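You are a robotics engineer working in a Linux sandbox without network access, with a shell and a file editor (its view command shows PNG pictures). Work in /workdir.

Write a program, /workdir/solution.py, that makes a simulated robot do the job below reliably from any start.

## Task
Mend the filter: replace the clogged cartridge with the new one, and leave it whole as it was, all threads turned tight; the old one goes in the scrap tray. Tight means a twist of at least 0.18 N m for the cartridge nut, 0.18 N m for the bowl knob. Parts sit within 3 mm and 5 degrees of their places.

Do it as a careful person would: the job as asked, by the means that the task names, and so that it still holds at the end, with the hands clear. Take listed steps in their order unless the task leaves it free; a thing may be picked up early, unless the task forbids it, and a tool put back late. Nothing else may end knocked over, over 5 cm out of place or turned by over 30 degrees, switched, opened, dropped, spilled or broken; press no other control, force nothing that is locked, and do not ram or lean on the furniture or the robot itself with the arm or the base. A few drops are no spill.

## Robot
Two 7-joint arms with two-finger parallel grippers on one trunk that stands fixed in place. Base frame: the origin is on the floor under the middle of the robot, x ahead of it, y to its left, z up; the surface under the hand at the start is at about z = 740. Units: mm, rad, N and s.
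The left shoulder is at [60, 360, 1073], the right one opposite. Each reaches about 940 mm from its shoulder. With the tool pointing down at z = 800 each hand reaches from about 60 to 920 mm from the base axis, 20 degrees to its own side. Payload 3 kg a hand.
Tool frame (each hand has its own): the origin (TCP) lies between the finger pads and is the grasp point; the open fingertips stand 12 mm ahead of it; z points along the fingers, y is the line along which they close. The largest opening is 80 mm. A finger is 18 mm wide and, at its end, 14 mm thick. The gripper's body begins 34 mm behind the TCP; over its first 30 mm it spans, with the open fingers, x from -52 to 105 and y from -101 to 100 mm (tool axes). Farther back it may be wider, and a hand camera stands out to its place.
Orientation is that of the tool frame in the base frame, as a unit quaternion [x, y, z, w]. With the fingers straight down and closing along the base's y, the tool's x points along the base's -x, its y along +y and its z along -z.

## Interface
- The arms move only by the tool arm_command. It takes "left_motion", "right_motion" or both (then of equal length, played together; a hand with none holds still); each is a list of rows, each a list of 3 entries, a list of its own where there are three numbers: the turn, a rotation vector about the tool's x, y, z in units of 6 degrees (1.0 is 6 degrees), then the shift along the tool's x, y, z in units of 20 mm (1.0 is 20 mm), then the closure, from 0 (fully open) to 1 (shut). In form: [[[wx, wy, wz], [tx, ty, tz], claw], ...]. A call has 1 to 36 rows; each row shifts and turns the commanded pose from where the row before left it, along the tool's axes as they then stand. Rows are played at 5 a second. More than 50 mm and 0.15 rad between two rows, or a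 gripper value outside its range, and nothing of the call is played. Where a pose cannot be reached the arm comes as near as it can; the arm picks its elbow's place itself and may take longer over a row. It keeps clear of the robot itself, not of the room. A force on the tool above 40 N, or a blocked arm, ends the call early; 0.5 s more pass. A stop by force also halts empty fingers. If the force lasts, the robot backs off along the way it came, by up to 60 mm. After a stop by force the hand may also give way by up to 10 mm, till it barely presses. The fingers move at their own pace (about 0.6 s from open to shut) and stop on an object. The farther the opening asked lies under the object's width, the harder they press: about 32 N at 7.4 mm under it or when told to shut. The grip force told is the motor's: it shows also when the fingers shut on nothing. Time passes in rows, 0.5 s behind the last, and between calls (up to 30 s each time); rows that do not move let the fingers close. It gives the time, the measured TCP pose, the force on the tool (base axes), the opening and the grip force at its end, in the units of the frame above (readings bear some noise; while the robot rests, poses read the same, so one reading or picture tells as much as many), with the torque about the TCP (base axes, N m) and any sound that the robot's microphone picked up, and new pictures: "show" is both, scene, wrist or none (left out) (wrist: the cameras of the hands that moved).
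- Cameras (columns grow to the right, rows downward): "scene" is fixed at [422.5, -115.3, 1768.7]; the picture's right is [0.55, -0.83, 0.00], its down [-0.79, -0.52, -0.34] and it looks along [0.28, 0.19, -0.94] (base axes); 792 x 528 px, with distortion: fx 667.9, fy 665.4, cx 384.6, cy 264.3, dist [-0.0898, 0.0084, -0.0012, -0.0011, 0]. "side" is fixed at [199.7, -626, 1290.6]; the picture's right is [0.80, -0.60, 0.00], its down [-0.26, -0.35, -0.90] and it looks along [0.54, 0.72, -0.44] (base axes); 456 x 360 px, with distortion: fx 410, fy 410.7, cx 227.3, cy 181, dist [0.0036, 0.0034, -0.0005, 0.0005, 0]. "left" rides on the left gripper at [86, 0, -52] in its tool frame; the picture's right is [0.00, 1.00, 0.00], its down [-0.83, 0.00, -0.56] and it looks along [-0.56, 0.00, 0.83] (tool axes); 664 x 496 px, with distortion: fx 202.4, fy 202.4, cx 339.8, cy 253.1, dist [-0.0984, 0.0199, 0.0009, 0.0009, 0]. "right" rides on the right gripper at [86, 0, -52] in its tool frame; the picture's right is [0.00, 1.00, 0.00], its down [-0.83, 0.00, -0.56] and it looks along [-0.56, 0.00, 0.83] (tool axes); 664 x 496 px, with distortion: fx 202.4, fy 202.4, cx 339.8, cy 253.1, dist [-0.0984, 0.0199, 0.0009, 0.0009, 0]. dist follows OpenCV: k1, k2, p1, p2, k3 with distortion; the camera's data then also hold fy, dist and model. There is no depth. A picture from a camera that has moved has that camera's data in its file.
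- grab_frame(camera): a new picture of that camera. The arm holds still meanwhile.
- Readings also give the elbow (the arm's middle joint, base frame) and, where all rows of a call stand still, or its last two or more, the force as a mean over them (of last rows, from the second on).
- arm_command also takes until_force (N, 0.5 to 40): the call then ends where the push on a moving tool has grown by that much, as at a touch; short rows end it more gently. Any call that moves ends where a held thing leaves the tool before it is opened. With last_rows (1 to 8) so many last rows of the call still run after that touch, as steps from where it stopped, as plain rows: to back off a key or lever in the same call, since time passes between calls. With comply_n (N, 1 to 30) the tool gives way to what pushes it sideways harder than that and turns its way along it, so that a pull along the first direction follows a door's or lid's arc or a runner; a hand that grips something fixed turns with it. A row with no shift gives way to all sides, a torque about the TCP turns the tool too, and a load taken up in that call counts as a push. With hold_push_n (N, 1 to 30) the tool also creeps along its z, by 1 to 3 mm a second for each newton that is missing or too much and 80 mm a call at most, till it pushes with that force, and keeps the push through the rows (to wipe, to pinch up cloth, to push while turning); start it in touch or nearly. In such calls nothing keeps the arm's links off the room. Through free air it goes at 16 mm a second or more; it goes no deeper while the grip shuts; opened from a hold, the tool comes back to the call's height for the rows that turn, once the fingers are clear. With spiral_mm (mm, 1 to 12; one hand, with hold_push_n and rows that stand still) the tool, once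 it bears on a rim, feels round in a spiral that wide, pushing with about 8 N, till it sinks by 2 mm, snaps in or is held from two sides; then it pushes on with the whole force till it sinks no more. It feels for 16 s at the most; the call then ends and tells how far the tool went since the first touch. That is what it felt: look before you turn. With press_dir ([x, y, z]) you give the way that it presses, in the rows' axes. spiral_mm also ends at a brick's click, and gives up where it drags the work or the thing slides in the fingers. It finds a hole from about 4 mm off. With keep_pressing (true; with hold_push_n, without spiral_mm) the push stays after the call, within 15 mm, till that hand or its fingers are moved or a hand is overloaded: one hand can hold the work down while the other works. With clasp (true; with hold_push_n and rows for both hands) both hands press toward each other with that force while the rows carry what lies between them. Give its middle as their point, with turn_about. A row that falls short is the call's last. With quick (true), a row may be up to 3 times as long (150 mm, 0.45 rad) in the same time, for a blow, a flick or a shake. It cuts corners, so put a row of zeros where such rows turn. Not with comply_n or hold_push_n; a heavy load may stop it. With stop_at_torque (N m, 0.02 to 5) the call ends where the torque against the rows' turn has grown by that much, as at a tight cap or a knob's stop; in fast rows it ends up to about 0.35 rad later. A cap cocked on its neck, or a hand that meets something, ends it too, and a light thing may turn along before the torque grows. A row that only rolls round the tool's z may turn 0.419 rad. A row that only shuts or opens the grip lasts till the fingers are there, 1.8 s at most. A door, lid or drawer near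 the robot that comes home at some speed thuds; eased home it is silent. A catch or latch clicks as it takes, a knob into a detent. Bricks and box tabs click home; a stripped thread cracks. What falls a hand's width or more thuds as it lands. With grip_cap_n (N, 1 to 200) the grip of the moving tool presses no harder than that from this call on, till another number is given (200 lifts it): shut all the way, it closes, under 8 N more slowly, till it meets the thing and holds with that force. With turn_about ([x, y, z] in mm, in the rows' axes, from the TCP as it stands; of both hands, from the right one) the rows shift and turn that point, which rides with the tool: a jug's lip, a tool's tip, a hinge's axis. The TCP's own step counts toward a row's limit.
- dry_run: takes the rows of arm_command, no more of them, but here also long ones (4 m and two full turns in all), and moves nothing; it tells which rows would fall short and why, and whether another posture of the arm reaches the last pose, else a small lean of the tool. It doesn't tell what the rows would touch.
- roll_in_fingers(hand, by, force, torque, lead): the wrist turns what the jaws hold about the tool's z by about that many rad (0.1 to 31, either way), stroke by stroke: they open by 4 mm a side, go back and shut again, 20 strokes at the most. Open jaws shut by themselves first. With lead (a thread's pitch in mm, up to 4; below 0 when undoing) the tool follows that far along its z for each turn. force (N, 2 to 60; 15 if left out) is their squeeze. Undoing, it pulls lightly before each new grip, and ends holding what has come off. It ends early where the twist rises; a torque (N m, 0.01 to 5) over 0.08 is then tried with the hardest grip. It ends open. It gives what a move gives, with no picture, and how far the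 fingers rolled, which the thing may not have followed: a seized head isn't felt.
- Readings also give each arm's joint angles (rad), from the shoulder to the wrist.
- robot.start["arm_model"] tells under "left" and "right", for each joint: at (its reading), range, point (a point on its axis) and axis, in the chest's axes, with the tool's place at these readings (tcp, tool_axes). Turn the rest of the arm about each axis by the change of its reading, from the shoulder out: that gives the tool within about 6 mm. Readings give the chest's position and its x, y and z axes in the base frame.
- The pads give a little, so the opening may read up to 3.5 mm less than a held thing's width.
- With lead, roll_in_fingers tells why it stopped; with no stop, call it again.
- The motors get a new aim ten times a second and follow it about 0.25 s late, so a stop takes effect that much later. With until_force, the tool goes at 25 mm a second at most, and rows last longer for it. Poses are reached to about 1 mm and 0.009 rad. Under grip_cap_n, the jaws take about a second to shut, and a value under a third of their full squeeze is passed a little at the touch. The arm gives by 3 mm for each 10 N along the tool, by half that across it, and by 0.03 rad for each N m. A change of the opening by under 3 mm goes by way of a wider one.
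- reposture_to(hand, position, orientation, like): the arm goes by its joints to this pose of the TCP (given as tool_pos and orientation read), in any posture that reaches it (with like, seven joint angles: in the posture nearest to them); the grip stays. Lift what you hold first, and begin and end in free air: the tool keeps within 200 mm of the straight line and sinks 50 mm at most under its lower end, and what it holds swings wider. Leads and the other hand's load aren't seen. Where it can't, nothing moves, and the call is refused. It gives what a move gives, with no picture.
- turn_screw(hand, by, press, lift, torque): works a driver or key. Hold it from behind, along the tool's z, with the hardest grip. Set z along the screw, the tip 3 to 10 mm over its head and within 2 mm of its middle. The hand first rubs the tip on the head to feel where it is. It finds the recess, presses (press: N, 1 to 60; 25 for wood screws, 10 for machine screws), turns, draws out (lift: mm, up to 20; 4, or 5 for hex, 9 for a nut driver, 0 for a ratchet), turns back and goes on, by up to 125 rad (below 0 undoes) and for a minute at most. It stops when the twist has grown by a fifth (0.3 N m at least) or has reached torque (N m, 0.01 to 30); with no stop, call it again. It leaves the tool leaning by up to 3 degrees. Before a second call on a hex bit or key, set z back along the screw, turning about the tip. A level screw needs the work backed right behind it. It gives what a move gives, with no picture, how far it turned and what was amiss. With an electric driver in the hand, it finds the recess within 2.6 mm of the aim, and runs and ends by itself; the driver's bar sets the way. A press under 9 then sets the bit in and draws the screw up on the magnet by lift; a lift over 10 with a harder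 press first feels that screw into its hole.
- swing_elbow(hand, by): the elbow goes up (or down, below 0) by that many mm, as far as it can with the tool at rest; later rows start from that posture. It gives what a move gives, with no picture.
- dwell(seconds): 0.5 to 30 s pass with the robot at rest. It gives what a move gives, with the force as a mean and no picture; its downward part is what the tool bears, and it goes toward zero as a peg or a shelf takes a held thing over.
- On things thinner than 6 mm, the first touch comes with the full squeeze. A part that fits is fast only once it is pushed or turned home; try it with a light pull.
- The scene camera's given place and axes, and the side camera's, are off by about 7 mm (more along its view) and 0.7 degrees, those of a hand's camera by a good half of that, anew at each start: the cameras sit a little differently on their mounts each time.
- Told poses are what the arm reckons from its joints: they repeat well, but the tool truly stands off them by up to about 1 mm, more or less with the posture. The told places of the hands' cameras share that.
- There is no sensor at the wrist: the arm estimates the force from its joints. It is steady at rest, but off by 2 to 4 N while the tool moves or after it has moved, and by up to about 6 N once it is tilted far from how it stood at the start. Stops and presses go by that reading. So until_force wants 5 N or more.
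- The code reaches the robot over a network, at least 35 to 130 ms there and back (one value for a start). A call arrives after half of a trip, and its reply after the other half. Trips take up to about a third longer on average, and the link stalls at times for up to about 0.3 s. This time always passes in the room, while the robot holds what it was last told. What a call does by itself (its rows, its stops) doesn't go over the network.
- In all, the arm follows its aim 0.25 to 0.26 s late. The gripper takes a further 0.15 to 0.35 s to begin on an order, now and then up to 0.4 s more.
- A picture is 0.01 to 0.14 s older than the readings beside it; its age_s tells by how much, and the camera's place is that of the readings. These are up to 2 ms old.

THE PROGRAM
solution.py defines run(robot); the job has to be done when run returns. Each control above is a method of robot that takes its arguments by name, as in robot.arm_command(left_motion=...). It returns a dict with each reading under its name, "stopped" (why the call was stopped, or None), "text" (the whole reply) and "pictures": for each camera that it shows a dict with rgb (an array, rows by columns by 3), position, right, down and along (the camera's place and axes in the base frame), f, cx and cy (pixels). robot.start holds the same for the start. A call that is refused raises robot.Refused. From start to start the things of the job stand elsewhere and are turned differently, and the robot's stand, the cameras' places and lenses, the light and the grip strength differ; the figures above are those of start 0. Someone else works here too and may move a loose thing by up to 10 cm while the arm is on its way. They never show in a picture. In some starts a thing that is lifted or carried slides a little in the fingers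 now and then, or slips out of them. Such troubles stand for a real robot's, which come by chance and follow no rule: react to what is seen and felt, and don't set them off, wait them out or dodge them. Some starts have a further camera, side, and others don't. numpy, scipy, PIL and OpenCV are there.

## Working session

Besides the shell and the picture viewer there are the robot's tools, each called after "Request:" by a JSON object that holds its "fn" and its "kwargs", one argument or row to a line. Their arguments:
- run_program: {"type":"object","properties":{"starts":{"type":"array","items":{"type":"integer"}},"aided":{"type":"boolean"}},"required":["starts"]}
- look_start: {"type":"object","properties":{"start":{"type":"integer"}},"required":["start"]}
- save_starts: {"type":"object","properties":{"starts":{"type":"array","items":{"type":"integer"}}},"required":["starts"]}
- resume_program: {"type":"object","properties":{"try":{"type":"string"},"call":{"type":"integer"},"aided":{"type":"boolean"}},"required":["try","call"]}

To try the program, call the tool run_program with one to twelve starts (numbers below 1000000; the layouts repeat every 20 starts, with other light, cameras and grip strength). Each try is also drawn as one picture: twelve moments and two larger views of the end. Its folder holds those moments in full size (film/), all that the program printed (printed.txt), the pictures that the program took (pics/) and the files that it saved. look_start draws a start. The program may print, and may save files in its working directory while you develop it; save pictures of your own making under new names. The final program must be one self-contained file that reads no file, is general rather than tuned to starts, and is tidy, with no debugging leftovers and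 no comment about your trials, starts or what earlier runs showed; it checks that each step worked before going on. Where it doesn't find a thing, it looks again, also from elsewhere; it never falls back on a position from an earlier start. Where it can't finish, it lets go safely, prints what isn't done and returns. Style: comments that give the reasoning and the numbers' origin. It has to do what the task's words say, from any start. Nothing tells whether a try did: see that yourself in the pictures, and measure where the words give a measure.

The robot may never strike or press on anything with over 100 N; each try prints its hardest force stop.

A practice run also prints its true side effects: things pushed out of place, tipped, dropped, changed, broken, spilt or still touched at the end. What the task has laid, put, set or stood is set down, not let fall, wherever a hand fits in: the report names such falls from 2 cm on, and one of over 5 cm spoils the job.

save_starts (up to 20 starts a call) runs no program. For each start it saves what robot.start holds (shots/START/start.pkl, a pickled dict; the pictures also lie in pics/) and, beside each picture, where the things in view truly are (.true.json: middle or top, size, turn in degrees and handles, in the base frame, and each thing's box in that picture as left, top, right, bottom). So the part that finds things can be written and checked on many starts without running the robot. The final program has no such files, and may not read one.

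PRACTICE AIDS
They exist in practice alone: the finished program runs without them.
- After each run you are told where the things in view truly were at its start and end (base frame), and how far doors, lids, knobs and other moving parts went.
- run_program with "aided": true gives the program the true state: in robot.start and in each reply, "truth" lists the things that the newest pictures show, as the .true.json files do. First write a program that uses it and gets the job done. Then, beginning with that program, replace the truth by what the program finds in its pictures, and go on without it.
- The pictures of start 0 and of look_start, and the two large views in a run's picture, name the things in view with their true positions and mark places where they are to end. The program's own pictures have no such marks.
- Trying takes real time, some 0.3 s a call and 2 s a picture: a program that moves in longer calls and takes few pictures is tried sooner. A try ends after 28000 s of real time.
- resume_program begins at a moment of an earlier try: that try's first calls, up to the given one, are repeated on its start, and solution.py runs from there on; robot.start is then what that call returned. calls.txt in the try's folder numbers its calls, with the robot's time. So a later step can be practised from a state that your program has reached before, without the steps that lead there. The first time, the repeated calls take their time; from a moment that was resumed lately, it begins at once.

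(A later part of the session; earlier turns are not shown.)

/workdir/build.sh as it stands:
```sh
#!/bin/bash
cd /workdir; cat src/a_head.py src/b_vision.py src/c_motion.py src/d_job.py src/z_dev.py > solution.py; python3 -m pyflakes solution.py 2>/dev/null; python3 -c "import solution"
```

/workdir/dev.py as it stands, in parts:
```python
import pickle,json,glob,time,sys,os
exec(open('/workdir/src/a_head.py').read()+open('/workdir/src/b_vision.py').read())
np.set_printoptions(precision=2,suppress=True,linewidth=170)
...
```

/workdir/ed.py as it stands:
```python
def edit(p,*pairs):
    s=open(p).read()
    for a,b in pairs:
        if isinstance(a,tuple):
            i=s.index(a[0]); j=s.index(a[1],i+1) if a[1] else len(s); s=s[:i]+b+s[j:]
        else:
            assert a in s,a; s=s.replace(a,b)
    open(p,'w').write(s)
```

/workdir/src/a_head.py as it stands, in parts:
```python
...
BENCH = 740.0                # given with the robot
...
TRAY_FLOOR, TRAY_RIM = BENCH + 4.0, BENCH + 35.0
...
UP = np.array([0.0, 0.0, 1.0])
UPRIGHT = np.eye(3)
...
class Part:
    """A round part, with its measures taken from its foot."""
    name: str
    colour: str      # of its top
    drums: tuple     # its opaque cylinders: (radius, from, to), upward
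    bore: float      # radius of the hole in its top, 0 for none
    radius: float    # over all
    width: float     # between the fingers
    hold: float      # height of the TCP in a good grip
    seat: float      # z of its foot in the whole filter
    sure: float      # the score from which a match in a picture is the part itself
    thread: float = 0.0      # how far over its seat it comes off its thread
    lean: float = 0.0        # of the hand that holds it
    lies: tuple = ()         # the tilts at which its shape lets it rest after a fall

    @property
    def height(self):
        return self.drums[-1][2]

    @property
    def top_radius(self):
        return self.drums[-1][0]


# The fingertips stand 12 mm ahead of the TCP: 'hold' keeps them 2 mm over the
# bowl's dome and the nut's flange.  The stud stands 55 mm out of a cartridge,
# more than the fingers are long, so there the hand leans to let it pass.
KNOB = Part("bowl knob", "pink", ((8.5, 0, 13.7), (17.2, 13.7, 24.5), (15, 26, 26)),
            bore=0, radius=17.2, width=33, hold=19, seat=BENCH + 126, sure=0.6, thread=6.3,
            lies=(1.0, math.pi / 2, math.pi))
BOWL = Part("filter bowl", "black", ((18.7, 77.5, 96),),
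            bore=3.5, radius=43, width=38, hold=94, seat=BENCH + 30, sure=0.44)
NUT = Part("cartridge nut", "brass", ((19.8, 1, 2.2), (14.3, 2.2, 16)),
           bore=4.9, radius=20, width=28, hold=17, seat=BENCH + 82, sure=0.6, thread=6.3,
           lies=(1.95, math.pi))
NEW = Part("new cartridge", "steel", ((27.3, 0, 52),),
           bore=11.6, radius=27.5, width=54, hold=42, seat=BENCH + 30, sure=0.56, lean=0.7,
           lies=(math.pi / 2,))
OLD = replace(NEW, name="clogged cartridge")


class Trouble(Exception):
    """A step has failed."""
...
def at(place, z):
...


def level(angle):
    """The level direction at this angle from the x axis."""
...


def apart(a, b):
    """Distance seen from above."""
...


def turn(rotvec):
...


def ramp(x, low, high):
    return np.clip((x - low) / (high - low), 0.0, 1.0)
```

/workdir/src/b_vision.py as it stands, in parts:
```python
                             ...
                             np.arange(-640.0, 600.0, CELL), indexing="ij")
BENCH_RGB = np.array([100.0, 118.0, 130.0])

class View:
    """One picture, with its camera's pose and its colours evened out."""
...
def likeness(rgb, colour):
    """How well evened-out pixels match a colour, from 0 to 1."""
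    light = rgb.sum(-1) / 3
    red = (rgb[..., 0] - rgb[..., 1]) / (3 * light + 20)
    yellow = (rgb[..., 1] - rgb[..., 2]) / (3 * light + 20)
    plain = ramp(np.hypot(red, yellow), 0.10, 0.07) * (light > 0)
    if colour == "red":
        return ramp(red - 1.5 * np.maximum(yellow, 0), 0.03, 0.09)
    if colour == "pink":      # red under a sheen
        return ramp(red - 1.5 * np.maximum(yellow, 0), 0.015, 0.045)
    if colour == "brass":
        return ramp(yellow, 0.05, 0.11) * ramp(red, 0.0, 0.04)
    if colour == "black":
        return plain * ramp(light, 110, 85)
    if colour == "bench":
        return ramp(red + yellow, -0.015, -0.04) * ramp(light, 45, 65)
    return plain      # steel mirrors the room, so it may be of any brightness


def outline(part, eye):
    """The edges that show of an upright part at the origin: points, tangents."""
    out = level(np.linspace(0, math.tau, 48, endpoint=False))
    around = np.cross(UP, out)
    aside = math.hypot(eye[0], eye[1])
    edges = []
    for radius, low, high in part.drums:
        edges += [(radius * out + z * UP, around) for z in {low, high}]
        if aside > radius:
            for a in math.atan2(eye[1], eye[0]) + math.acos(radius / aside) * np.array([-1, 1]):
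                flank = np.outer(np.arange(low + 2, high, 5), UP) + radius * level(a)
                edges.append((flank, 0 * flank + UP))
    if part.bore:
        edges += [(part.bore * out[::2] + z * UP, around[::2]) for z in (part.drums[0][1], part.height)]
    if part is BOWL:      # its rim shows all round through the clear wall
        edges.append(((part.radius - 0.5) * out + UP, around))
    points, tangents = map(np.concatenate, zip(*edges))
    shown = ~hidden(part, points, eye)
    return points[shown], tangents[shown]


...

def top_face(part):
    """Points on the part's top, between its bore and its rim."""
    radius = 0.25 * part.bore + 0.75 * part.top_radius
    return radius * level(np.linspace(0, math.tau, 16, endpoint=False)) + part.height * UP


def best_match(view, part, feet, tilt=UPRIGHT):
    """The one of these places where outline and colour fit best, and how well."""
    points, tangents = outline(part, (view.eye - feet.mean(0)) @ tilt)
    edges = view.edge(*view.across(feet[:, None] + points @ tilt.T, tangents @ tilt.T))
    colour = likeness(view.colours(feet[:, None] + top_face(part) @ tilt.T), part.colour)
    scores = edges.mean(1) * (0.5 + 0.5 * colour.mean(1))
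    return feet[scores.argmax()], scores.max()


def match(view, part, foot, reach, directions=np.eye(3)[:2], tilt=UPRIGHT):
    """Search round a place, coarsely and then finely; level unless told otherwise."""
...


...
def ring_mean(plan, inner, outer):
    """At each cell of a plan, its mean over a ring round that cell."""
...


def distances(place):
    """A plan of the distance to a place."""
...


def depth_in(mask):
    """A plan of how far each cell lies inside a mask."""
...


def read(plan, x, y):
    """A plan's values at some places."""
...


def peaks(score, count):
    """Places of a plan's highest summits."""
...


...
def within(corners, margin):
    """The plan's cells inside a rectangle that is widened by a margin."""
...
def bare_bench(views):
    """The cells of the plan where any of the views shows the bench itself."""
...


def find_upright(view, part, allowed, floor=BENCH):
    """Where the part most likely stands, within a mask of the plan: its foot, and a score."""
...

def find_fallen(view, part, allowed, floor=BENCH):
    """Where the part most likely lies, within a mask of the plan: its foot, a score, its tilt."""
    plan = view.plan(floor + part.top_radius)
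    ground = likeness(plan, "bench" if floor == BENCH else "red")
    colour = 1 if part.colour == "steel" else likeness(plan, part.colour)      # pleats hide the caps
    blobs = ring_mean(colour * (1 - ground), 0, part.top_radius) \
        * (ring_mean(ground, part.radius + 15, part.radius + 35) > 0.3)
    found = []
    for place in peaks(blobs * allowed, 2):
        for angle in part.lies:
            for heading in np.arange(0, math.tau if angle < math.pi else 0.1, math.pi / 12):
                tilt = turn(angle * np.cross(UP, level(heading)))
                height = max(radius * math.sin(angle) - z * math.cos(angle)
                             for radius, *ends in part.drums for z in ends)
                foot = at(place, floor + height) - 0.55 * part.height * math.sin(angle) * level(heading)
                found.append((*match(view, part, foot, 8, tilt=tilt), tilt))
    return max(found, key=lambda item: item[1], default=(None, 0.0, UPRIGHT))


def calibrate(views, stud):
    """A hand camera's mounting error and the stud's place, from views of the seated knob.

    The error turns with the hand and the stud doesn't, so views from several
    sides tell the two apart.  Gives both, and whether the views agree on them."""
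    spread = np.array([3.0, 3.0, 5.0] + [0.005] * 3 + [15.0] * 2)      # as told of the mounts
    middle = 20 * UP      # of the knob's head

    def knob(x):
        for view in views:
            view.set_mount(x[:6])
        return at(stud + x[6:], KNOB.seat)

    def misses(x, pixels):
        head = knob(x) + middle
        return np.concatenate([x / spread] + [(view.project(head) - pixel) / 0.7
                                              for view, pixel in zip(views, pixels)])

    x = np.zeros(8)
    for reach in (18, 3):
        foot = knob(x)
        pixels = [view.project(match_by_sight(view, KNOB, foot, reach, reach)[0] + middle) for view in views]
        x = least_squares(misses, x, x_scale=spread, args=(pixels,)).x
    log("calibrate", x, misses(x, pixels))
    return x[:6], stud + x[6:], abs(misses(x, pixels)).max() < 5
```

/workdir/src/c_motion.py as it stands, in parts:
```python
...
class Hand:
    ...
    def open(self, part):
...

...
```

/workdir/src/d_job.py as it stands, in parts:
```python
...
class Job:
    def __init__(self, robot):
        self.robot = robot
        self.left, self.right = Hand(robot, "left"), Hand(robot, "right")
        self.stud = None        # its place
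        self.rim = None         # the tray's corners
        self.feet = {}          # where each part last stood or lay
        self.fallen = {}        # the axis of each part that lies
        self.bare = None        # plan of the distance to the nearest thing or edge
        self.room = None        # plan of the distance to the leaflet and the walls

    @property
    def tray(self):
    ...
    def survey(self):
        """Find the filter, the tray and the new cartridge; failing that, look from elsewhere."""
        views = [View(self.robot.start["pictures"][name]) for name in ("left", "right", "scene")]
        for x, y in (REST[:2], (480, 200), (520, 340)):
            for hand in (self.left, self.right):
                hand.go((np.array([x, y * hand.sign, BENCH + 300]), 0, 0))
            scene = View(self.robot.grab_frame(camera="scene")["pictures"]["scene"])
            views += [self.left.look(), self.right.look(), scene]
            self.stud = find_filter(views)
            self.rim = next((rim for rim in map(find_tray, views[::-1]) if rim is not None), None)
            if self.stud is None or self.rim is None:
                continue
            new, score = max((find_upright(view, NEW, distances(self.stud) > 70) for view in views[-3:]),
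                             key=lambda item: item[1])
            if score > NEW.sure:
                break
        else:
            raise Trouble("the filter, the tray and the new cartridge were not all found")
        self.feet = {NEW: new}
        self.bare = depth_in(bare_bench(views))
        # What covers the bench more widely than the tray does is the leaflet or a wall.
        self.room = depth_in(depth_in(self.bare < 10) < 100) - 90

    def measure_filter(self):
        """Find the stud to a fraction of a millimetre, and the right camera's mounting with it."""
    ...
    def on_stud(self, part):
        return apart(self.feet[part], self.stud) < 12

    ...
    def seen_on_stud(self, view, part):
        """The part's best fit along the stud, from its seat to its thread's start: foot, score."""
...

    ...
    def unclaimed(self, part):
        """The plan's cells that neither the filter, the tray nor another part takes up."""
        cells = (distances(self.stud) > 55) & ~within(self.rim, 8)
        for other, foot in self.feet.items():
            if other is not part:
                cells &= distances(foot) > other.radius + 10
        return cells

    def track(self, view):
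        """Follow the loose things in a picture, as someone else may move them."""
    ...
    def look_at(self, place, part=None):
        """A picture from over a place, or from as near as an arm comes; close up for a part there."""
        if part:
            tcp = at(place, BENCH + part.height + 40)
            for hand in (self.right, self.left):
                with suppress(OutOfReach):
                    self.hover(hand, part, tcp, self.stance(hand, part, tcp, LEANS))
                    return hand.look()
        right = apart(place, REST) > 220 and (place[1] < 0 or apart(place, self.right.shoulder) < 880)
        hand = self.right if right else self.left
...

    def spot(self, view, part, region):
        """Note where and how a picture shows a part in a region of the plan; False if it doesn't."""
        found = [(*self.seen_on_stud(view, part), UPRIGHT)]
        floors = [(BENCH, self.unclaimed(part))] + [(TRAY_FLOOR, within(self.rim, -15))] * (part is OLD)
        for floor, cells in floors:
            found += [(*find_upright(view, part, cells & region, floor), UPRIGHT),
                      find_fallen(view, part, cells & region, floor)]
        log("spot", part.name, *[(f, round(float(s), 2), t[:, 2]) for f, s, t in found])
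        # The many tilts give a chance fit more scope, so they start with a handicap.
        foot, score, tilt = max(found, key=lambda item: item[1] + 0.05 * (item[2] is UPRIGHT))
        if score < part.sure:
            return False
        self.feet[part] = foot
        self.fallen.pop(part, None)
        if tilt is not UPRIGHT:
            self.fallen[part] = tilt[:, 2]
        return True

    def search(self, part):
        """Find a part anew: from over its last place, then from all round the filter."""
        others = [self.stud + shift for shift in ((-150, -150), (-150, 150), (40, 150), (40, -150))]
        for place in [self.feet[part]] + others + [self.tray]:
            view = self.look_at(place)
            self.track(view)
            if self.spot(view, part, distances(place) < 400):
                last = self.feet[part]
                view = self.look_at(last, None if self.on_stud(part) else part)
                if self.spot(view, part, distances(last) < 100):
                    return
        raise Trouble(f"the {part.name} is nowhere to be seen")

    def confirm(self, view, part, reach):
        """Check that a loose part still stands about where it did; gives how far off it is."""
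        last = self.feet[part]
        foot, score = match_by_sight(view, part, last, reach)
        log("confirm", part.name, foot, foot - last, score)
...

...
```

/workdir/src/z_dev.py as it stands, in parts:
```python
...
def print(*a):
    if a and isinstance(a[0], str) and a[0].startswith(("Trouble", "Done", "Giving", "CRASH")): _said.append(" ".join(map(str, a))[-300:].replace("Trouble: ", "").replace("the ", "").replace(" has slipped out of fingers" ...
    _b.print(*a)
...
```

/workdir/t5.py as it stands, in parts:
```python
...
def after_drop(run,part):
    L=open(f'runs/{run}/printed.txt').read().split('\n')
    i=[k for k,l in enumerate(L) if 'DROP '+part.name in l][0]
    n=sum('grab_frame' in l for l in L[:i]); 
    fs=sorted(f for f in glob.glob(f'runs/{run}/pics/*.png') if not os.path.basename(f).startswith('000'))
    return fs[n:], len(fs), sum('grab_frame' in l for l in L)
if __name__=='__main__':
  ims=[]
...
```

View /workdir/v/a.png

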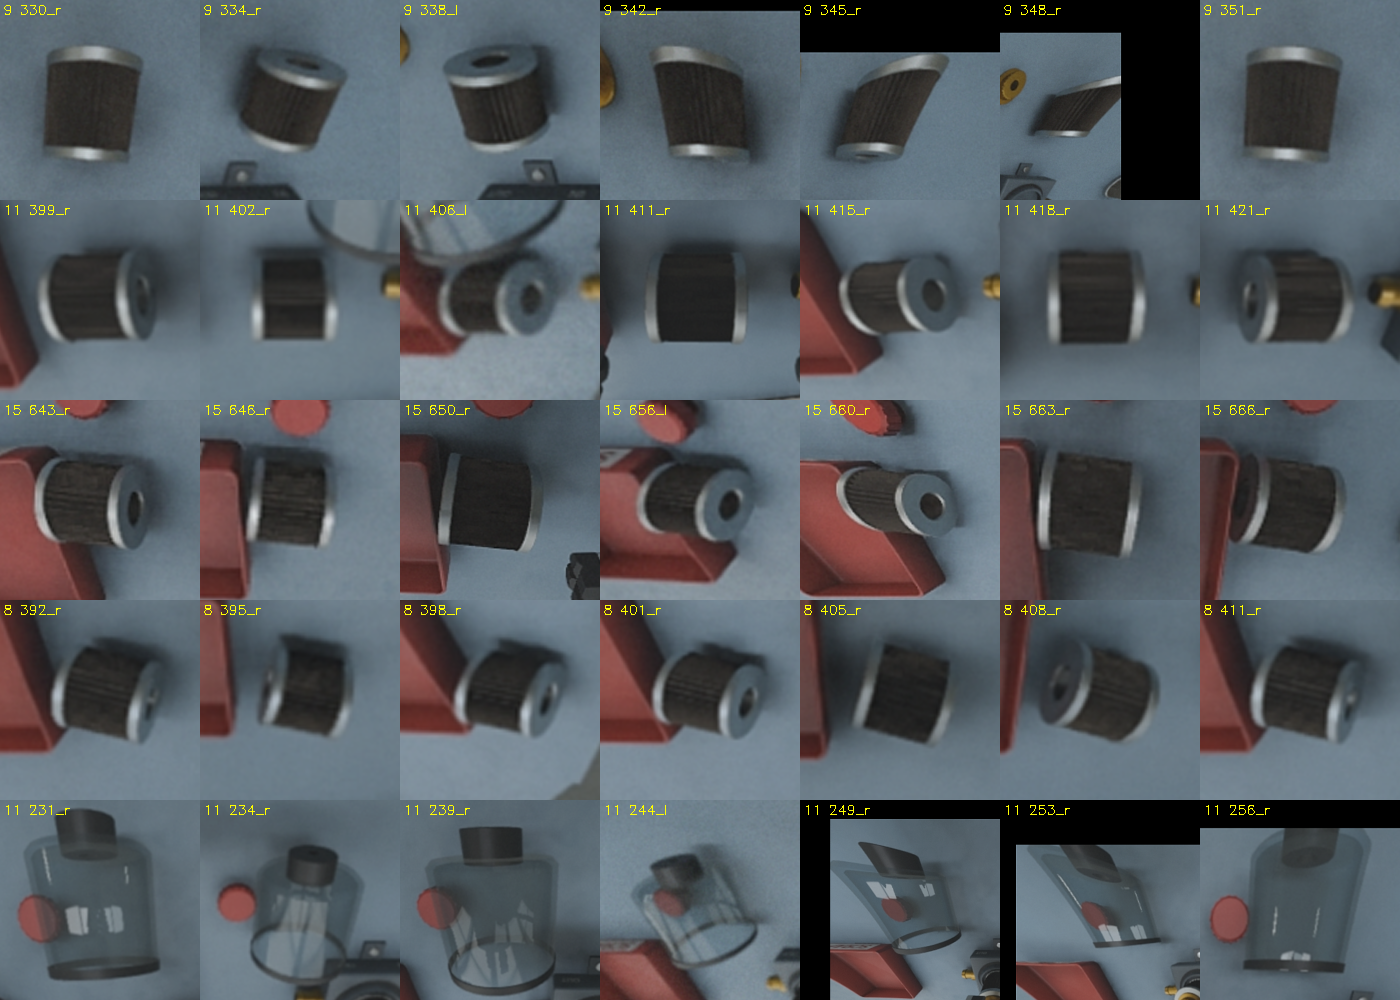

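View /workdir/v/b.png

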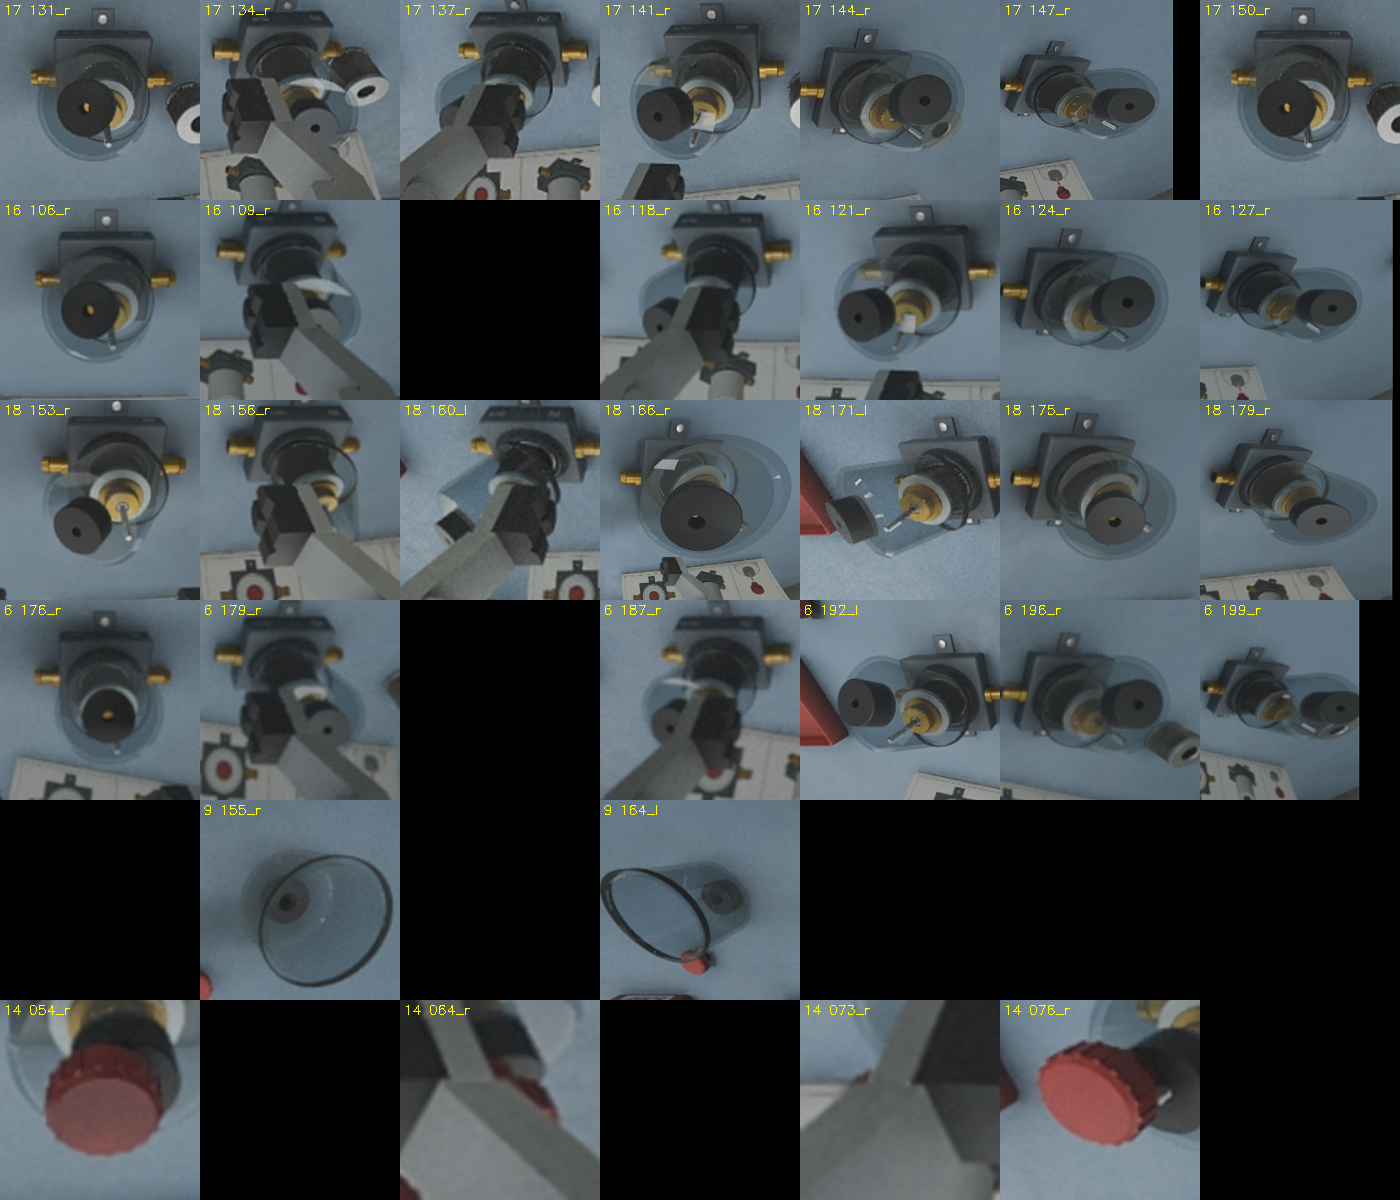

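```bash
cd /workdir && python3 - <<'E'
from ed import edit
edit('src/a_head.py',
('''    lies: tuple = ()         # the tilts at which its shape lets it rest after a fall
''','''    lies: tuple = ()         # the tilts at which its shape lets it rest after a fall
    clear: tuple = ()        # its clear cylinders
'''),
('''        return self.drums[-1][0]
''','''        return self.drums[-1][0]

    @property
    def middle(self):
        """Of its opaque cylinders."""
        return (self.drums[0][1] + self.height) / 2

    def extent(self, angle, start=0.0):
        """How far it reaches from a point on its axis, at an angle to that axis."""
        return max(radius * abs(math.sin(angle)) + (z - start) * math.cos(angle)
                   for radius, *ends in self.drums + self.clear for z in ends)
'''),
('''seat=BENCH + 30, sure=0.44)''','''seat=BENCH + 30, sure=0.44,
            lies=(math.pi / 2,), clear=((42.5, 1, 77.5),))'''),
('''def ramp(''','''def tipped(angle, heading):
    """The turn that tips an upright thing's top toward a heading."""
    return turn(angle * np.cross(UP, level(heading)))


def ramp('''))
edit('src/b_vision.py',
('''    if part is BOWL:      # its rim shows all round through the clear wall
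        edges.append(((part.radius - 0.5) * out + UP, around))
''','''    edges += [(radius * out + low * UP, around) for radius, low, _ in part.clear]      # a dark rim
'''),
('''    return plain      # steel''','''    if colour == "pleats":      # white or soiled: all but the ground
        return (1 - likeness(rgb, "bench")) * (1 - likeness(rgb, "red")) * (light > 0)
    return plain      # steel'''),
(('def top_face','def best_match'),'''def patch(part, tilt):
    """Points at which to read a part's colour: on its top or, if it lies, round its middle."""
    radius = 0.25 * part.bore + 0.75 * part.top_radius
    z = part.height if tilt[2, 2] > 0.7 else (part.drums[-1][1] + part.height) / 2
    return radius * level(np.linspace(0, math.tau, 16, endpoint=False)) + z * UP


'''),
('top_face(part) @','patch(part, tilt) @'),
(('def find_fallen','def calibrate'),'''def find_fallen(view, part, allowed, floor=BENCH):
    """Where the part most likely lies, within a mask of the plan: its foot, a score, its tilt."""
    if part.colour == "steel":      # a lying cartridge's caps mirror the ground
        part = replace(part, colour="pleats")
    plan = view.plan(floor + part.radius)
    ground = likeness(plan, "bench" if floor == BENCH else "red")
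    blobs = ring_mean(likeness(plan, part.colour) * (1 - ground), 0, part.top_radius) \\
        * ramp(ring_mean(ground, part.top_radius + 15, part.top_radius + 35), 0.2, 0.8)
    found = []
    for place in peaks(blobs * allowed, 3):
        for angle in part.lies:
            for heading in HEADINGS if angle < math.pi else [0.0]:
                foot = at(place, floor + part.extent(math.pi - angle)) \\
                    - part.middle * math.sin(angle) * level(heading)
                tilt = tipped(angle, heading)
                found.append((*match(view, part, foot, 10, tilt=tilt), tilt))
    return max(found, key=lambda item: item[1], default=(None, 0.0, UPRIGHT))


def find_hanging(view, stud):
    """The bowl's best fit askew on the stud: its foot, a score, its tilt."""
    # With the stud's tip in its shoulder and its rim against the cartridge,
    # the bowl tips by 0.49 rad and hangs 26 mm over its seat.
    feet = at(stud, BOWL.seat + 26) - 7 * level(HEADINGS)
    tilts = [tipped(0.49, heading) for heading in HEADINGS]
    return max(((*match(view, BOWL, foot, 4, tilt=tilt), tilt) for foot, tilt in zip(feet, tilts)),
               key=lambda item: item[1])


'''),
('''BENCH_RGB =''','''HEADINGS = np.arange(0, math.tau, math.pi / 12)
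BENCH_RGB ='''))
edit('src/d_job.py',
('''        self.room = None        # plan of the distance to the leaflet and the walls
''','''        self.room = None        # plan of the distance to the leaflet and the walls
        self.bench = None       # plan of where a part can stand
'''),
('''< 100) - 90
''','''< 100) - 90
        self.bench = ndimage.binary_fill_holes(self.bare > 0) & (self.room > 0)
'''),
('''        return apart(self.feet[part], self.stud) < 12''','''        return apart(self.feet[part], self.stud) < 8 and part not in self.fallen'''),
('''        cells = (distances(self.stud) > 55) &''','''        cells = self.bench & (distances(self.stud) > 55) &'''),
('"""The plan\'s cells that neither','"""The bench\'s cells that neither'),
('''            tcp = at(place, BENCH + part.height + 40)
''','''            tcp = place + (part.height + 40) * UP
'''),
(('    def spot(self','    def confirm('),'''    def spot(self, view, part, region):
        """How a picture shows a part in a region of the plan: its foot and tilt, or None."""
        found = [(*self.seen_on_stud(view, part), UPRIGHT)]
        if part is BOWL:
            found.append(find_hanging(view, self.stud))
        if part.thread:      # small enough to stand beside the stud
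            beside = (distances(self.stud) > 10) & (distances(self.stud) < 30)
            found.append((*find_upright(view, part, beside, part.seat), UPRIGHT))
        floors = [(BENCH, self.unclaimed(part))] + [(TRAY_FLOOR, within(self.rim, -25))] * (part is OLD)
        for floor, cells in floors:
            found += [(*find_upright(view, part, cells & region, floor), UPRIGHT),
                      find_fallen(view, part, cells & region, floor)]
        log("spot", part.name, *[(f is not None and np.round(f).tolist(), round(float(s), 2), round(math.degrees(math.acos(t[2, 2])))) for f, s, t in found])
        # The many tilts give a chance fit more scope, so they start with a handicap.
        found = [(score - 0.05 * (tilt is not UPRIGHT), foot, tilt) for foot, score, tilt in found]
        score, *pose = max(found, key=lambda item: item[0])
        return pose if score > part.sure else None

    def search(self, part):
        """Find a part anew: from over its last place, then from all round the filter."""
        others = [self.stud + shift for shift in ((-150, -150), (-150, 150), (40, 150), (40, -150))]
        for place in [self.feet[part]] + others + [self.tray]:
            view = self.look_at(place)
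            self.track(view)
            if glimpse := self.spot(view, part, distances(place) < 400):
                foot, tilt = glimpse
                if pose := self.spot(self.look_at(foot, part), part, distances(foot) < 120):
                    self.feet[part], tilt = pose
                    self.fallen.pop(part, None)
                    if tilt is not UPRIGHT:
                        self.fallen[part] = tilt[:, 2]
                    return
        raise Trouble(f"the {part.name} is nowhere to be seen")

'''))
E
cat > t6.py <<'E'
import sys,re,glob,os,json,cv2,numpy as np,time
from multiprocessing import Pool
exec(''.join(open(f'/workdir/src/{n}.py').read() for n in ('a_head','b_vision','c_motion','d_job')))
cv2.setNumThreads(1)
def pic(f):
    d={k:(np.array(v) if isinstance(v,list) else v) for k,v in json.load(open(f[:-4]+'.json')).items()}
    d['rgb']=cv2.imread(f)[:,:,::-1].copy(); return d
OUT=[]
def log(*a): OUT.append(' '.join(map(str,a[2:])).replace('.0,',',').replace('.0]',']').replace('(False, 0, 0)','-'))
PARTS={p.name:p for p in (KNOB,BOWL,NUT,NEW,OLD)}
def frames(run):
    """(file, truth at that time, line no)"""
    L=open(f'runs/{run}/printed.txt').read().split('\n')
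    fs=iter(sorted(f for f in glob.glob(f'runs/{run}/pics/*.png') if not os.path.basename(f).startswith('000')))
    T={};out=[]
    for i,l in enumerate(L):
        if 'T:' in l:
            for m in re.finditer(r'(?:T:|;) ([a-z ]+) (\[.*?\]) yaw \S+ tilt (\S+)',l): T[m[1]]=(np.array(eval(m[2])),m[3])
            if out and out[-1][2]==i-1: out[-1][1]=dict(T)
        if 'grab_frame' in l: out.append([next(fs),dict(T),i])
    return L,out
def job_for(run):
    L,fr=frames(run)
    j=Job.__new__(Job); j.fallen={}
    views=[View(pic(f'runs/{run}/pics/000_{n}.png')) for n in ('left','right','scene')]+[View(pic(f[0])) for f in fr[:3]]
    m=[l for l in L if '## stud' in l][0]; nums=[float(x) for x in re.findall(r'-?\d+\.\d*',m)]
    j.stud=np.array(nums[:2]); j.mount=np.array(nums[2:])
    j.rim=next(r for r in map(find_tray,[views[3]]+views[::-1]) if r is not None)
    j.bare=depth_in(bare_bench(views)); j.room=depth_in(depth_in(j.bare<10)<100)-90
    j.bench=ndimage.binary_fill_holes(j.bare>0)&(j.room>0)
    return j,L,fr
def case(a):
    run,name,n=a; part=PARTS[name]; j,L,fr=job_for(run); res=[]
    i=[k for k,l in enumerate(L) if name+' has slipped' in l][0]
    for f,T,k in [x for x in fr if x[2]>i][:n]:
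        j.feet={PARTS[q]:c-PARTS[q].height/2*UP for q,(c,t) in T.items() if q in PARTS}
        v=View(pic(f),j.mount if 'right' in f else np.zeros(6)); OUT.clear(); t=time.time()
        r=j.spot(v,part,distances(v.eye)<450); c=r and r[0]+r[1][:,2]*part.height/2
        e=r and np.linalg.norm(c-T[name][0])
        res.append(f"{run[4:]} {os.path.basename(f)[:5]} {name[:9]} T{T[name][0].astype(int)}{T[name][1]} {'none' if not r else ('ok' if e<12 else 'WRONG')+' %.0f'%e} {time.time()-t:.1f}s {OUT[0]}")
    return '\n'.join(res)
if __name__=='__main__':
    C=[(9,OLD,4),(11,OLD,4),(15,OLD,4),(8,OLD,4),(11,BOWL,4),(17,BOWL,4),(16,BOWL,1),(18,BOWL,4),(6,BOWL,1),(9,BOWL,4),(12,BOWL,5),(8,BOWL,2),(14,KNOB,1),(15,NUT,6),(9,NUT,2),(8,NUT,3),(17,KNOB,2),(18,KNOB,2),(8,KNOB,3)]
    with Pool(8) as p: print('\n'.join(p.map(case,[(f'016_start{s}',q.name,n) for s,q,n in C])))
E
nproc; python3 t6.py | cut -c1-250
```

```text
2
start9 330_r clogged c T[408  73 768]90 ok 6 13.5s ([550, 70, 765], 0.29, 0) ([671, -128, 740], 0.37, 0) ([428, 72, 767], 0.63, 90) ([498, -245, 744], 0.24, 0) ([485, -152, 771], 0.28, 90)
start9 334_r clogged c T[408  73 768]90 ok 2 14.1s ([550, 70, 765], 0.33, 0) ([401, 59, 740], 0.48, 0) ([435, 71, 767], 0.64, 90) ([579, -237, 744], 0.3, 0) ([519, -210, 771], 0.26, 90)
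start9 338_l clogged c T[408  73 768]90 ok 3 9.3s ([550, 70, 769], 0.4, 0) ([486, 114, 740], 0.43, 0) ([433, 70, 767], 0.67, 90) - ([498, -184, 771], 0.31, 90)
start9 342_r clogged c T[408  73 768]90 none 10.0s ([550, 70, 765], 0.34, 0) ([681, -93, 740], 0.39, 0) ([830, 340, 767], 0.56, 90) ([578, -240, 744], 0.22, 0) ([532, -190, 771], 0.19, 90)
start11 399_r clogged c T[ 602 -121  768]90 ok 1 12.0s ([600, 20, 765], 0.26, 0) ([605, -133, 740], 0.48, 0) ([601, -96, 767], 0.63, 90) ([564, -295, 744], 0.26, 0) ([616, -165, 771], 0.26, 90)
start11 402_r clogged c T[ 602 -121  768]90 ok 5 15.2s ([600, 20, 767], 0.33, 0) ([542, -30, 740], 0.42, 0) ([605, -143, 767], 0.69, 90) ([633, -287, 744], 0.29, 0) ([643, -194, 771], 0.28, 90)
start11 406_l clogged c T[ 602 -121  768]90 none 8.1s ([600, 20, 766], 0.45, 0) ([579, -70, 740], 0.47, 0) ([679, -41, 767], 0.59, 90) - -
start11 411_r clogged c T[ 602 -121  768]90 none 13.4s ([600, 20, 771], 0.23, 0) ([679, -37, 740], 0.34, 0) ([603, -142, 767], 0.5, 90) ([653, -219, 744], 0.25, 0) ([654, -241, 771], 0.32, 90)
start15 643_r clogged c T[ 525 -158  768]90 ok 5 12.4s ([551, 19, 766], 0.32, 0) ([752, 11, 740], 0.37, 0) ([528, -187, 767], 0.62, 90) ([610, -229, 744], 0.27, 0) ([538, -213, 771], 0.31, 90)
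start15 646_r clogged c T[ 525 -158  768]90 ok 7 15.3s ([551, 19, 766], 0.38, 0) ([513, -164, 740], 0.64, 0) ([524, -191, 767], 0.77, 90) ([601, -301, 744], 0.32, 0) ([530, -239, 771], 0.31, 90)
start15 650_r clogged c T[ 525 -158  768]90 none 11.0s ([551, 19, 774], 0.23, 0) ([550, -81, 740], 0.32, 0) ([518, -186, 767], 0.5, 90) ([574, -216, 744], 0.34, 0) ([616, -248, 771], 0.3, 90)
start15 656_l clogged c T[ 525 -158  768]90 none 8.0s ([551, 19, 767], 0.39, 0) ([520, 93, 740], 0.48, 0) ([694, -18, 767], 0.57, 90) - -
start8 392_r clogged c T[ 777 -240  768]90 WRONG 13 13.5s ([750, -80, 765], 0.26, 0) ([776, -244, 740], 0.51, 0) ([754, -271, 767], 0.62, 90) ([807, -320, 744], 0.29, 0) ([798, -384, 771], 0.19, 90)
start8 395_r clogged c T[ 777 -240  768]90 none 10.4s ([750, -80, 766], 0.45, 0) ([759, -240, 740], 0.53, 0) ([816, -32, 767], 0.61, 90) ([778, -410, 744], 0.35, 0) ([822, -386, 771], 0.53, 90)
start8 398_r clogged c T[ 777 -240  768]90 WRONG 124 7.7s ([750, -80, 765], 0.37, 0) ([688, -34, 740], 0.44, 0) ([844, -106, 767], 0.62, 90) - -
start8 401_r clogged c T[ 777 -240  768]90 ok 2 11.7s ([750, -80, 765], 0.26, 0) ([749, -194, 740], 0.39, 0) ([769, -264, 767], 0.69, 90) ([803, -337, 744], 0.29, 0) ([846, -357, 771], 0.17, 90)
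start11 231_r filter bo T[466 -75 782]90 ok 1 10.1s ([600, 20, 768], 0.27, 0) ([606, 20, 796], 0.38, 28) ([702, -13, 740], 0.36, 0) ([515, -74, 782], 0.52, 90)
start11 234_r filter bo T[466 -75 782]90 WRONG 54 9.9s ([600, 20, 769], 0.32, 0) ([600, 32, 796], 0.31, 28) ([511, -45, 740], 0.45, 0) ([384, 172, 782], 0.37, 90)
start11 239_r filter bo T[466 -75 782]90 none 9.4s ([600, 20, 771], 0.2, 0) ([593, 14, 796], 0.34, 28) ([537, -3, 740], 0.39, 0) ([572, 94, 782], 0.38, 90)
start11 244_l filter bo T[466 -75 782]90 ok 2 8.7s ([600, 20, 772], 0.42, 0) ([595, 18, 796], 0.4, 28) ([535, 59, 740], 0.44, 0) ([513, -76, 782], 0.66, 90)
start17 131_r filter bo T[686  13 838]28 ok 2 9.7s ([700, 21, 765], 0.35, 0) ([705, 26, 796], 0.71, 28) ([861, 31, 740], 0.38, 0) ([939, -92, 782], 0.56, 90)
start17 134_r filter bo T[686  13 838]28 WRONG 99 9.3s ([700, 21, 770], 0.42, 0) ([706, 26, 796], 0.53, 28) ([642, 48, 740], 0.41, 0) ([756, 53, 782], 0.61, 90)
start17 137_r filter bo T[686  13 838]28 WRONG 112 8.2s ([700, 21, 771], 0.44, 0) ([711, 21, 796], 0.44, 28) ([749, -6, 740], 0.41, 0) ([718, 61, 782], 0.54, 90)
start17 141_r filter bo T[686  13 838]28 ok 1 8.7s ([700, 21, 765], 0.36, 0) ([706, 25, 796], 0.77, 28) ([789, -36, 740], 0.44, 0) ([888, 20, 782], 0.46, 90)
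start16 106_r filter bo T[736 -87 838]28 ok 2 9.3s ([750, -79, 768], 0.3, 0) ([754, -75, 796], 0.69, 28) ([891, -110, 740], 0.36, 0) ([993, -14, 782], 0.52, 90)
start18 153_r filter bo T[696  55 838]28 ok 0 9.6s ([700, 71, 765], 0.31, 0) ([702, 77, 796], 0.78, 28) ([946, -101, 740], 0.35, 0) ([930, -11, 782], 0.43, 90)
start18 156_r filter bo T[696  55 838]28 WRONG 87 9.3s ([700, 71, 768], 0.34, 0) ([707, 75, 796], 0.34, 28) ([807, -248, 740], 0.41, 0) ([748, 120, 782], 0.53, 90)
start18 160_l filter bo T[696  55 838]28 WRONG 91 9.5s ([700, 71, 773], 0.4, 0) ([702, 71, 796], 0.44, 28) ([742, -5, 740], 0.48, 0) ([700, 133, 782], 0.5, 90)
start18 166_r filter bo T[697  54 838]28 ok 1 9.0s ([700, 71, 769], 0.16, 0) ([703, 77, 796], 0.57, 28) ([838, 45, 740], 0.3, 0) ([921, 28, 782], 0.55, 90)
start6 176_r filter bo T[735  16 838]28 ok 1 10.1s ([750, 20, 771], 0.34, 0) ([756, 22, 796], 0.71, 28) ([972, -144, 740], 0.37, 0) ([968, -59, 782], 0.49, 90)
start9 151_r filter bo T[338  -1 788]180 none 8.2s ([550, 70, 767], 0.27, 0) ([554, 69, 796], 0.4, 28) ([654, 31, 740], 0.38, 0) ([537, 98, 782], 0.47, 90)
start9 155_r filter bo T[338  -1 788]180 WRONG 395 8.5s ([550, 70, 769], 0.3, 0) ([551, 81, 796], 0.3, 28) ([642, -254, 740], 0.44, 0) ([393, 270, 782], 0.38, 90)
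start9 159_r filter bo T[338  -1 788]180 none 8.6s ([550, 70, 765], 0, 0) ([538, 65, 796], 0, 28) ([662, -98, 740], 0.28, 0) ([718, -434, 782], 0.45, 90)
start9 164_l filter bo T[338  -1 788]180 none 8.7s ([550, 70, 765], 0.43, 0) ([558, 64, 796], 0.42, 28) ([457, 130, 740], 0.43, 0) ([350, -59, 782], 0.45, 90)
start12 173_r filter bo T[ 198 -213  772]64 WRONG 585 8.6s ([550, -30, 766], 0.27, 0) ([554, -29, 796], 0.41, 28) ([574, 39, 740], 0.37, 0) ([806, -144, 782], 0.57, 90)
start12 176_r filter bo T[ 198 -213  771]60 WRONG 498 9.7s ([550, -30, 768], 0.35, 0) ([560, -29, 796], 0.37, 28) ([640, -344, 740], 0.45, 0) ([661, 6, 782], 0.66, 90)
start12 181_r filter bo T[ 198 -212  770]56 WRONG 585 8.2s ([550, -30, 765], 0, 0) ([538, -35, 796], 0, 28) ([721, -284, 740], 0.32, 0) ([803, -320, 782], 0.6, 90)
start12 186_l filter bo T[ 198 -212  769]52 WRONG 462 6.3s ([550, -30, 770], 0.4, 0) ([548, -25, 796], 0.43, 28) ([486, 6, 740], 0.4, 0) ([559, 2, 782], 0.6, 90)
start12 190_r filter bo T[ 198 -212  769]51 WRONG 447 5.2s ([550, -30, 770], 0.25, 0) ([555, -31, 796], 0.36, 28) ([533, 20, 740], 0.43, 0) ([586, 89, 782], 0.51, 90)
start8 164_r filter bo T[ 544 -238  788]0 none 8.6s ([750, -80, 765], 0.27, 0) ([754, -85, 796], 0.4, 28) ([893, -103, 740], 0.35, 0) ([984, -168, 782], 0.49, 90)
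start8 167_r filter bo T[ 544 -238  788]0 ok 0 9.1s ([750, -80, 770], 0.28, 0) ([760, -85, 796], 0.3, 28) ([544, -238, 740], 0.63, 0) ([868, -469, 782], 0.54, 90)
start14 054_r bowl knob T[641 -88 879]0 ok 1 15.9s ([649, -80, 861], 0.24, 0) ([640, -88, 866], 0.82, 0) ([712, -312, 740], 0.59, 0) ([603, -439, 747], 0.65, 57)
start15 487_r cartridge T[280 -36 757]115 WRONG 273 7.1s ([551, 19, 825], 0.17, 0) - ([555, -46, 740], 0.53, 0) ([560, -49, 759], 0.77, 112)
start15 491_r cartridge T[280 -36 757]115 none 6.2s ([551, 19, 817], 0.14, 0) ([528, 9, 822], 0.16, 0) ([557, -50, 740], 0.38, 0) ([563, -48, 759], 0.43, 112)
start15 496_r cartridge T[280 -36 757]115 ok 2 7.7s ([551, 19, 817], 0.22, 0) - ([557, -40, 740], 0.69, 0) ([278, -30, 759], 0.86, 112)
start15 500_r cartridge T[280 -36 757]115 ok 3 5.5s ([551, 19, 819], 0.02, 0) - ([547, -46, 740], 0.51, 0) ([278, -31, 759], 0.73, 112)
start15 505_l cartridge T[280 -36 757]115 ok 6 4.7s ([551, 19, 817], 0.22, 0) - ([555, 77, 740], 0.69, 0) ([274, -35, 759], 0.86, 112)
start15 510_r cartridge T[280 -36 757]115 ok 3 1.6s ([551, 19, 828], 0.02, 0) - ([545, -46, 740], 0.42, 0) ([277, -31, 759], 0.69, 112)
start9 258_r cartridge T[ 416 -141  757]115 WRONG 198 8.6s ([550, 70, 833], 0.18, 0) ([530, 86, 822], 0.21, 0) ([554, 6, 740], 0.52, 0) ([559, 1, 759], 0.78, 112)
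start9 262_r cartridge T[ 356 -151  757]115 none 7.8s ([550, 70, 817], 0.04, 0) - ([358, -154, 740], 0.36, 0) ([350, -157, 759], 0.59, 112)
start8 230_r cartridge T[169   2  54]180 WRONG 912 6.7s ([750, -80, 833], 0.19, 0) - ([755, -143, 740], 0.49, 0) ([757, -11, 759], 0.73, 112)
start8 234_r cartridge T[169   2  54]180 none 6.0s ([750, -80, 818], 0.11, 0) - ([755, -148, 740], 0.37, 0) ([763, -147, 759], 0.42, 112)
start8 238_r cartridge T[169   2  54]180 WRONG 920 5.5s ([750, -80, 823], 0.19, 0) - ([749, -139, 740], 0.59, 0) ([753, -141, 759], 0.75, 112)
start17 053_r bowl knob T[ 449 -213  755]60 WRONG 310 14.7s ([700, 21, 871], 0.09, 0) - ([653, -188, 740], 0.51, 0) ([749, -214, 757], 0.68, 90)
start17 057_r bowl knob T[ 449 -213  755]60 ok 3 10.0s ([700, 21, 861], 0.17, 0) - ([447, -213, 740], 0.82, 0) ([454, -204, 747], 0.8, 57)
start18 054_r bowl knob T[574 -69 753]180 ok 6 12.3s ([700, 71, 870], 0.09, 0) - ([573, -63, 740], 0.86, 0) ([562, -76, 747], 0.82, 57)
start18 059_r bowl knob T[574 -69 753]180 ok 1 7.1s ([700, 71, 861], 0, 0) - ([790, -179, 740], 0.64, 0) ([574, -68, 766], 0.75, 180)
start8 053_r bowl knob T[-520 -274   17]90 none 12.2s ([750, -80, 875], 0.1, 0) - ([703, -289, 740], 0.51, 0) ([708, -446, 747], 0.58, 57)
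start8 057_r bowl knob T[-617 -266   17]90 WRONG 1519 7.2s ([750, -80, 875], 0.09, 0) - ([691, -299, 740], 0.56, 0) ([710, -405, 757], 0.69, 90)
start8 061_r bowl knob T[-617 -266   17]90 none 3.5s ([750, -80, 861], 0, 0) - ([809, -289, 740], 0.17, 0) ([805, -303, 747], 0.54, 57)
```

```bash
cd /workdir && python3 - <<'E'
from ed import edit
edit('src/a_head.py',
('''    clear: tuple = ()        # its clear cylinders
''',''),
(('''    @property
    def middle''','''    def extent'''),''),
('self.drums + self.clear for','self.drums for'),
('''sure=0.44,
            lies=(math.pi / 2,), clear=((42.5, 1, 77.5),))''','''sure=0.44)'''),
('''OLD = replace(NEW, name="clogged cartridge")
''','''OLD = replace(NEW, name="clogged cartridge")
# On its side, a cartridge's caps mirror the bench; it is known by the pleats between them.
PLEATED = replace(NEW, colour="pleats", drums=((27.3, 0, 6), (26.5, 6, 46), (27.3, 46, 52)))
'''))
edit('src/b_vision.py',
('''    edges += [(radius * out + low * UP, around) for radius, low, _ in part.clear]      # a dark rim
''','''    if part is BOWL:      # its rim shows all round through the clear wall
        edges.append(((part.radius - 0.5) * out + UP, around))
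'''),
('''(part.drums[-1][1] + part.height) / 2''','''np.mean(part.drums[1][1:])'''),
(('def find_fallen','def calibrate'),'''def match_tipped(view, part, pivot, height, angle, reach):
    """The best fit at any heading, for a part tipped about a point of its axis: foot, score, tilt."""
    def fit(heading, pivot, reach):
        tilt = turn(angle * np.cross(UP, level(heading)))
        foot, score = match(view, part, pivot - height * tilt[:, 2], reach, tilt=tilt)
        return score, heading, foot, tilt

    headings = np.arange(0, math.tau if angle < math.pi else 0.1, math.pi / 12)
    _, heading, foot, tilt = max(fit(heading, pivot, reach) for heading in headings)
    score, _, foot, tilt = max(fit(heading + step, foot + height * tilt[:, 2], 3)
                               for step in np.linspace(-0.15, 0.15, 7))
    return foot, score, tilt


def find_fallen(view, part, allowed, floor=BENCH):
    """Where the part most likely lies, within a mask of the plan: its foot, a score, its tilt."""
    if part in (NEW, OLD):
        part = PLEATED
    plan = view.plan(floor + part.top_radius)
    ground = likeness(plan, "bench" if floor == BENCH else "red")
    blobs = ring_mean(likeness(plan, part.colour) * (1 - ground), 0, part.top_radius) \\
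        * ramp(ring_mean(ground, part.radius + 15, part.radius + 35), 0.2, 0.8)
    middle = 0.55 * part.height
    found = [match_tipped(view, part, at(place, floor + part.extent(math.pi - angle, middle)), middle, angle, 10)
             for place in peaks(blobs * allowed, 3) for angle in part.lies]
    return max(found, key=lambda item: item[1], default=(None, 0.0, UPRIGHT))


'''),
('''HEADINGS = np.arange(0, math.tau, math.pi / 12)
''',''))
edit('src/a_head.py',(('def tipped','def ramp'),''))
edit('src/d_job.py',
('''            found.append(find_hanging(view, self.stud))
''','''            # With the stud's tip in its shoulder and its rim against the cartridge,
            # it hangs at 0.49 rad, and its axis meets the stud's 39 mm over the head.
            found.append(match_tipped(view, part, at(self.stud, part.seat + 39), 15, 0.49, 3))
'''),
('''ndimage.binary_fill_holes(self.bare > 0) & (self.room > 0)''','''(self.bare > 12) | (distances(new) < 45)'''),
('''        cells = self.bench & (distances(self.stud) > 55) & ~within(self.rim, 8)''',
'''        cells = self.bench & ~within(self.rim, 12) & (distances(self.stud) > (88 if part is NUT else 60))'''),
('''        for place in [self.feet[part]] + others''','''        untried = True
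        for place in [self.feet[part]] + others'''),
('''self.spot(view, part, distances(place) < 400):
                foot, tilt = glimpse
''','''self.spot(view, part, untried & (distances(place) < 400)):
                foot = glimpse[0]
                untried &= distances(foot) > 30
'''))
E
sed -i 's/Pool(8)/Pool(2)/; s/(11,BOWL,4),(17,BOWL,4)/(17,BOWL,2)/; s/(18,BOWL,4),(6,BOWL,1),(9,BOWL,4)/(18,BOWL,4)/' t6.py; python3 t6.py | cut -c1-250
```

```text
multiprocessing.pool.RemoteTraceback: 
"""
Traceback (most recent call last):
  File "/workdir/t6.py", line 38, in case
    r=j.spot(v,part,distances(v.eye)<450); c=r and r[0]+r[1][:,2]*part.height/2
  File "<string>", line 772, in spot
ValueError: math domain error
"""

The above exception was the direct cause of the following exception:

Traceback (most recent call last):
  File "/workdir/t6.py", line 44, in <module>
    with Pool(2) as p: print('\n'.join(p.map(case,[(f'016_start{s}',q.name,n) for s,q,n in C])))
                                       ~~~~~^^^^^^^^^^^^^^^^^^^^^^^^^^^^^^^^^^^^^^^^^^^^^^^^^^
ValueError: math domain error
```

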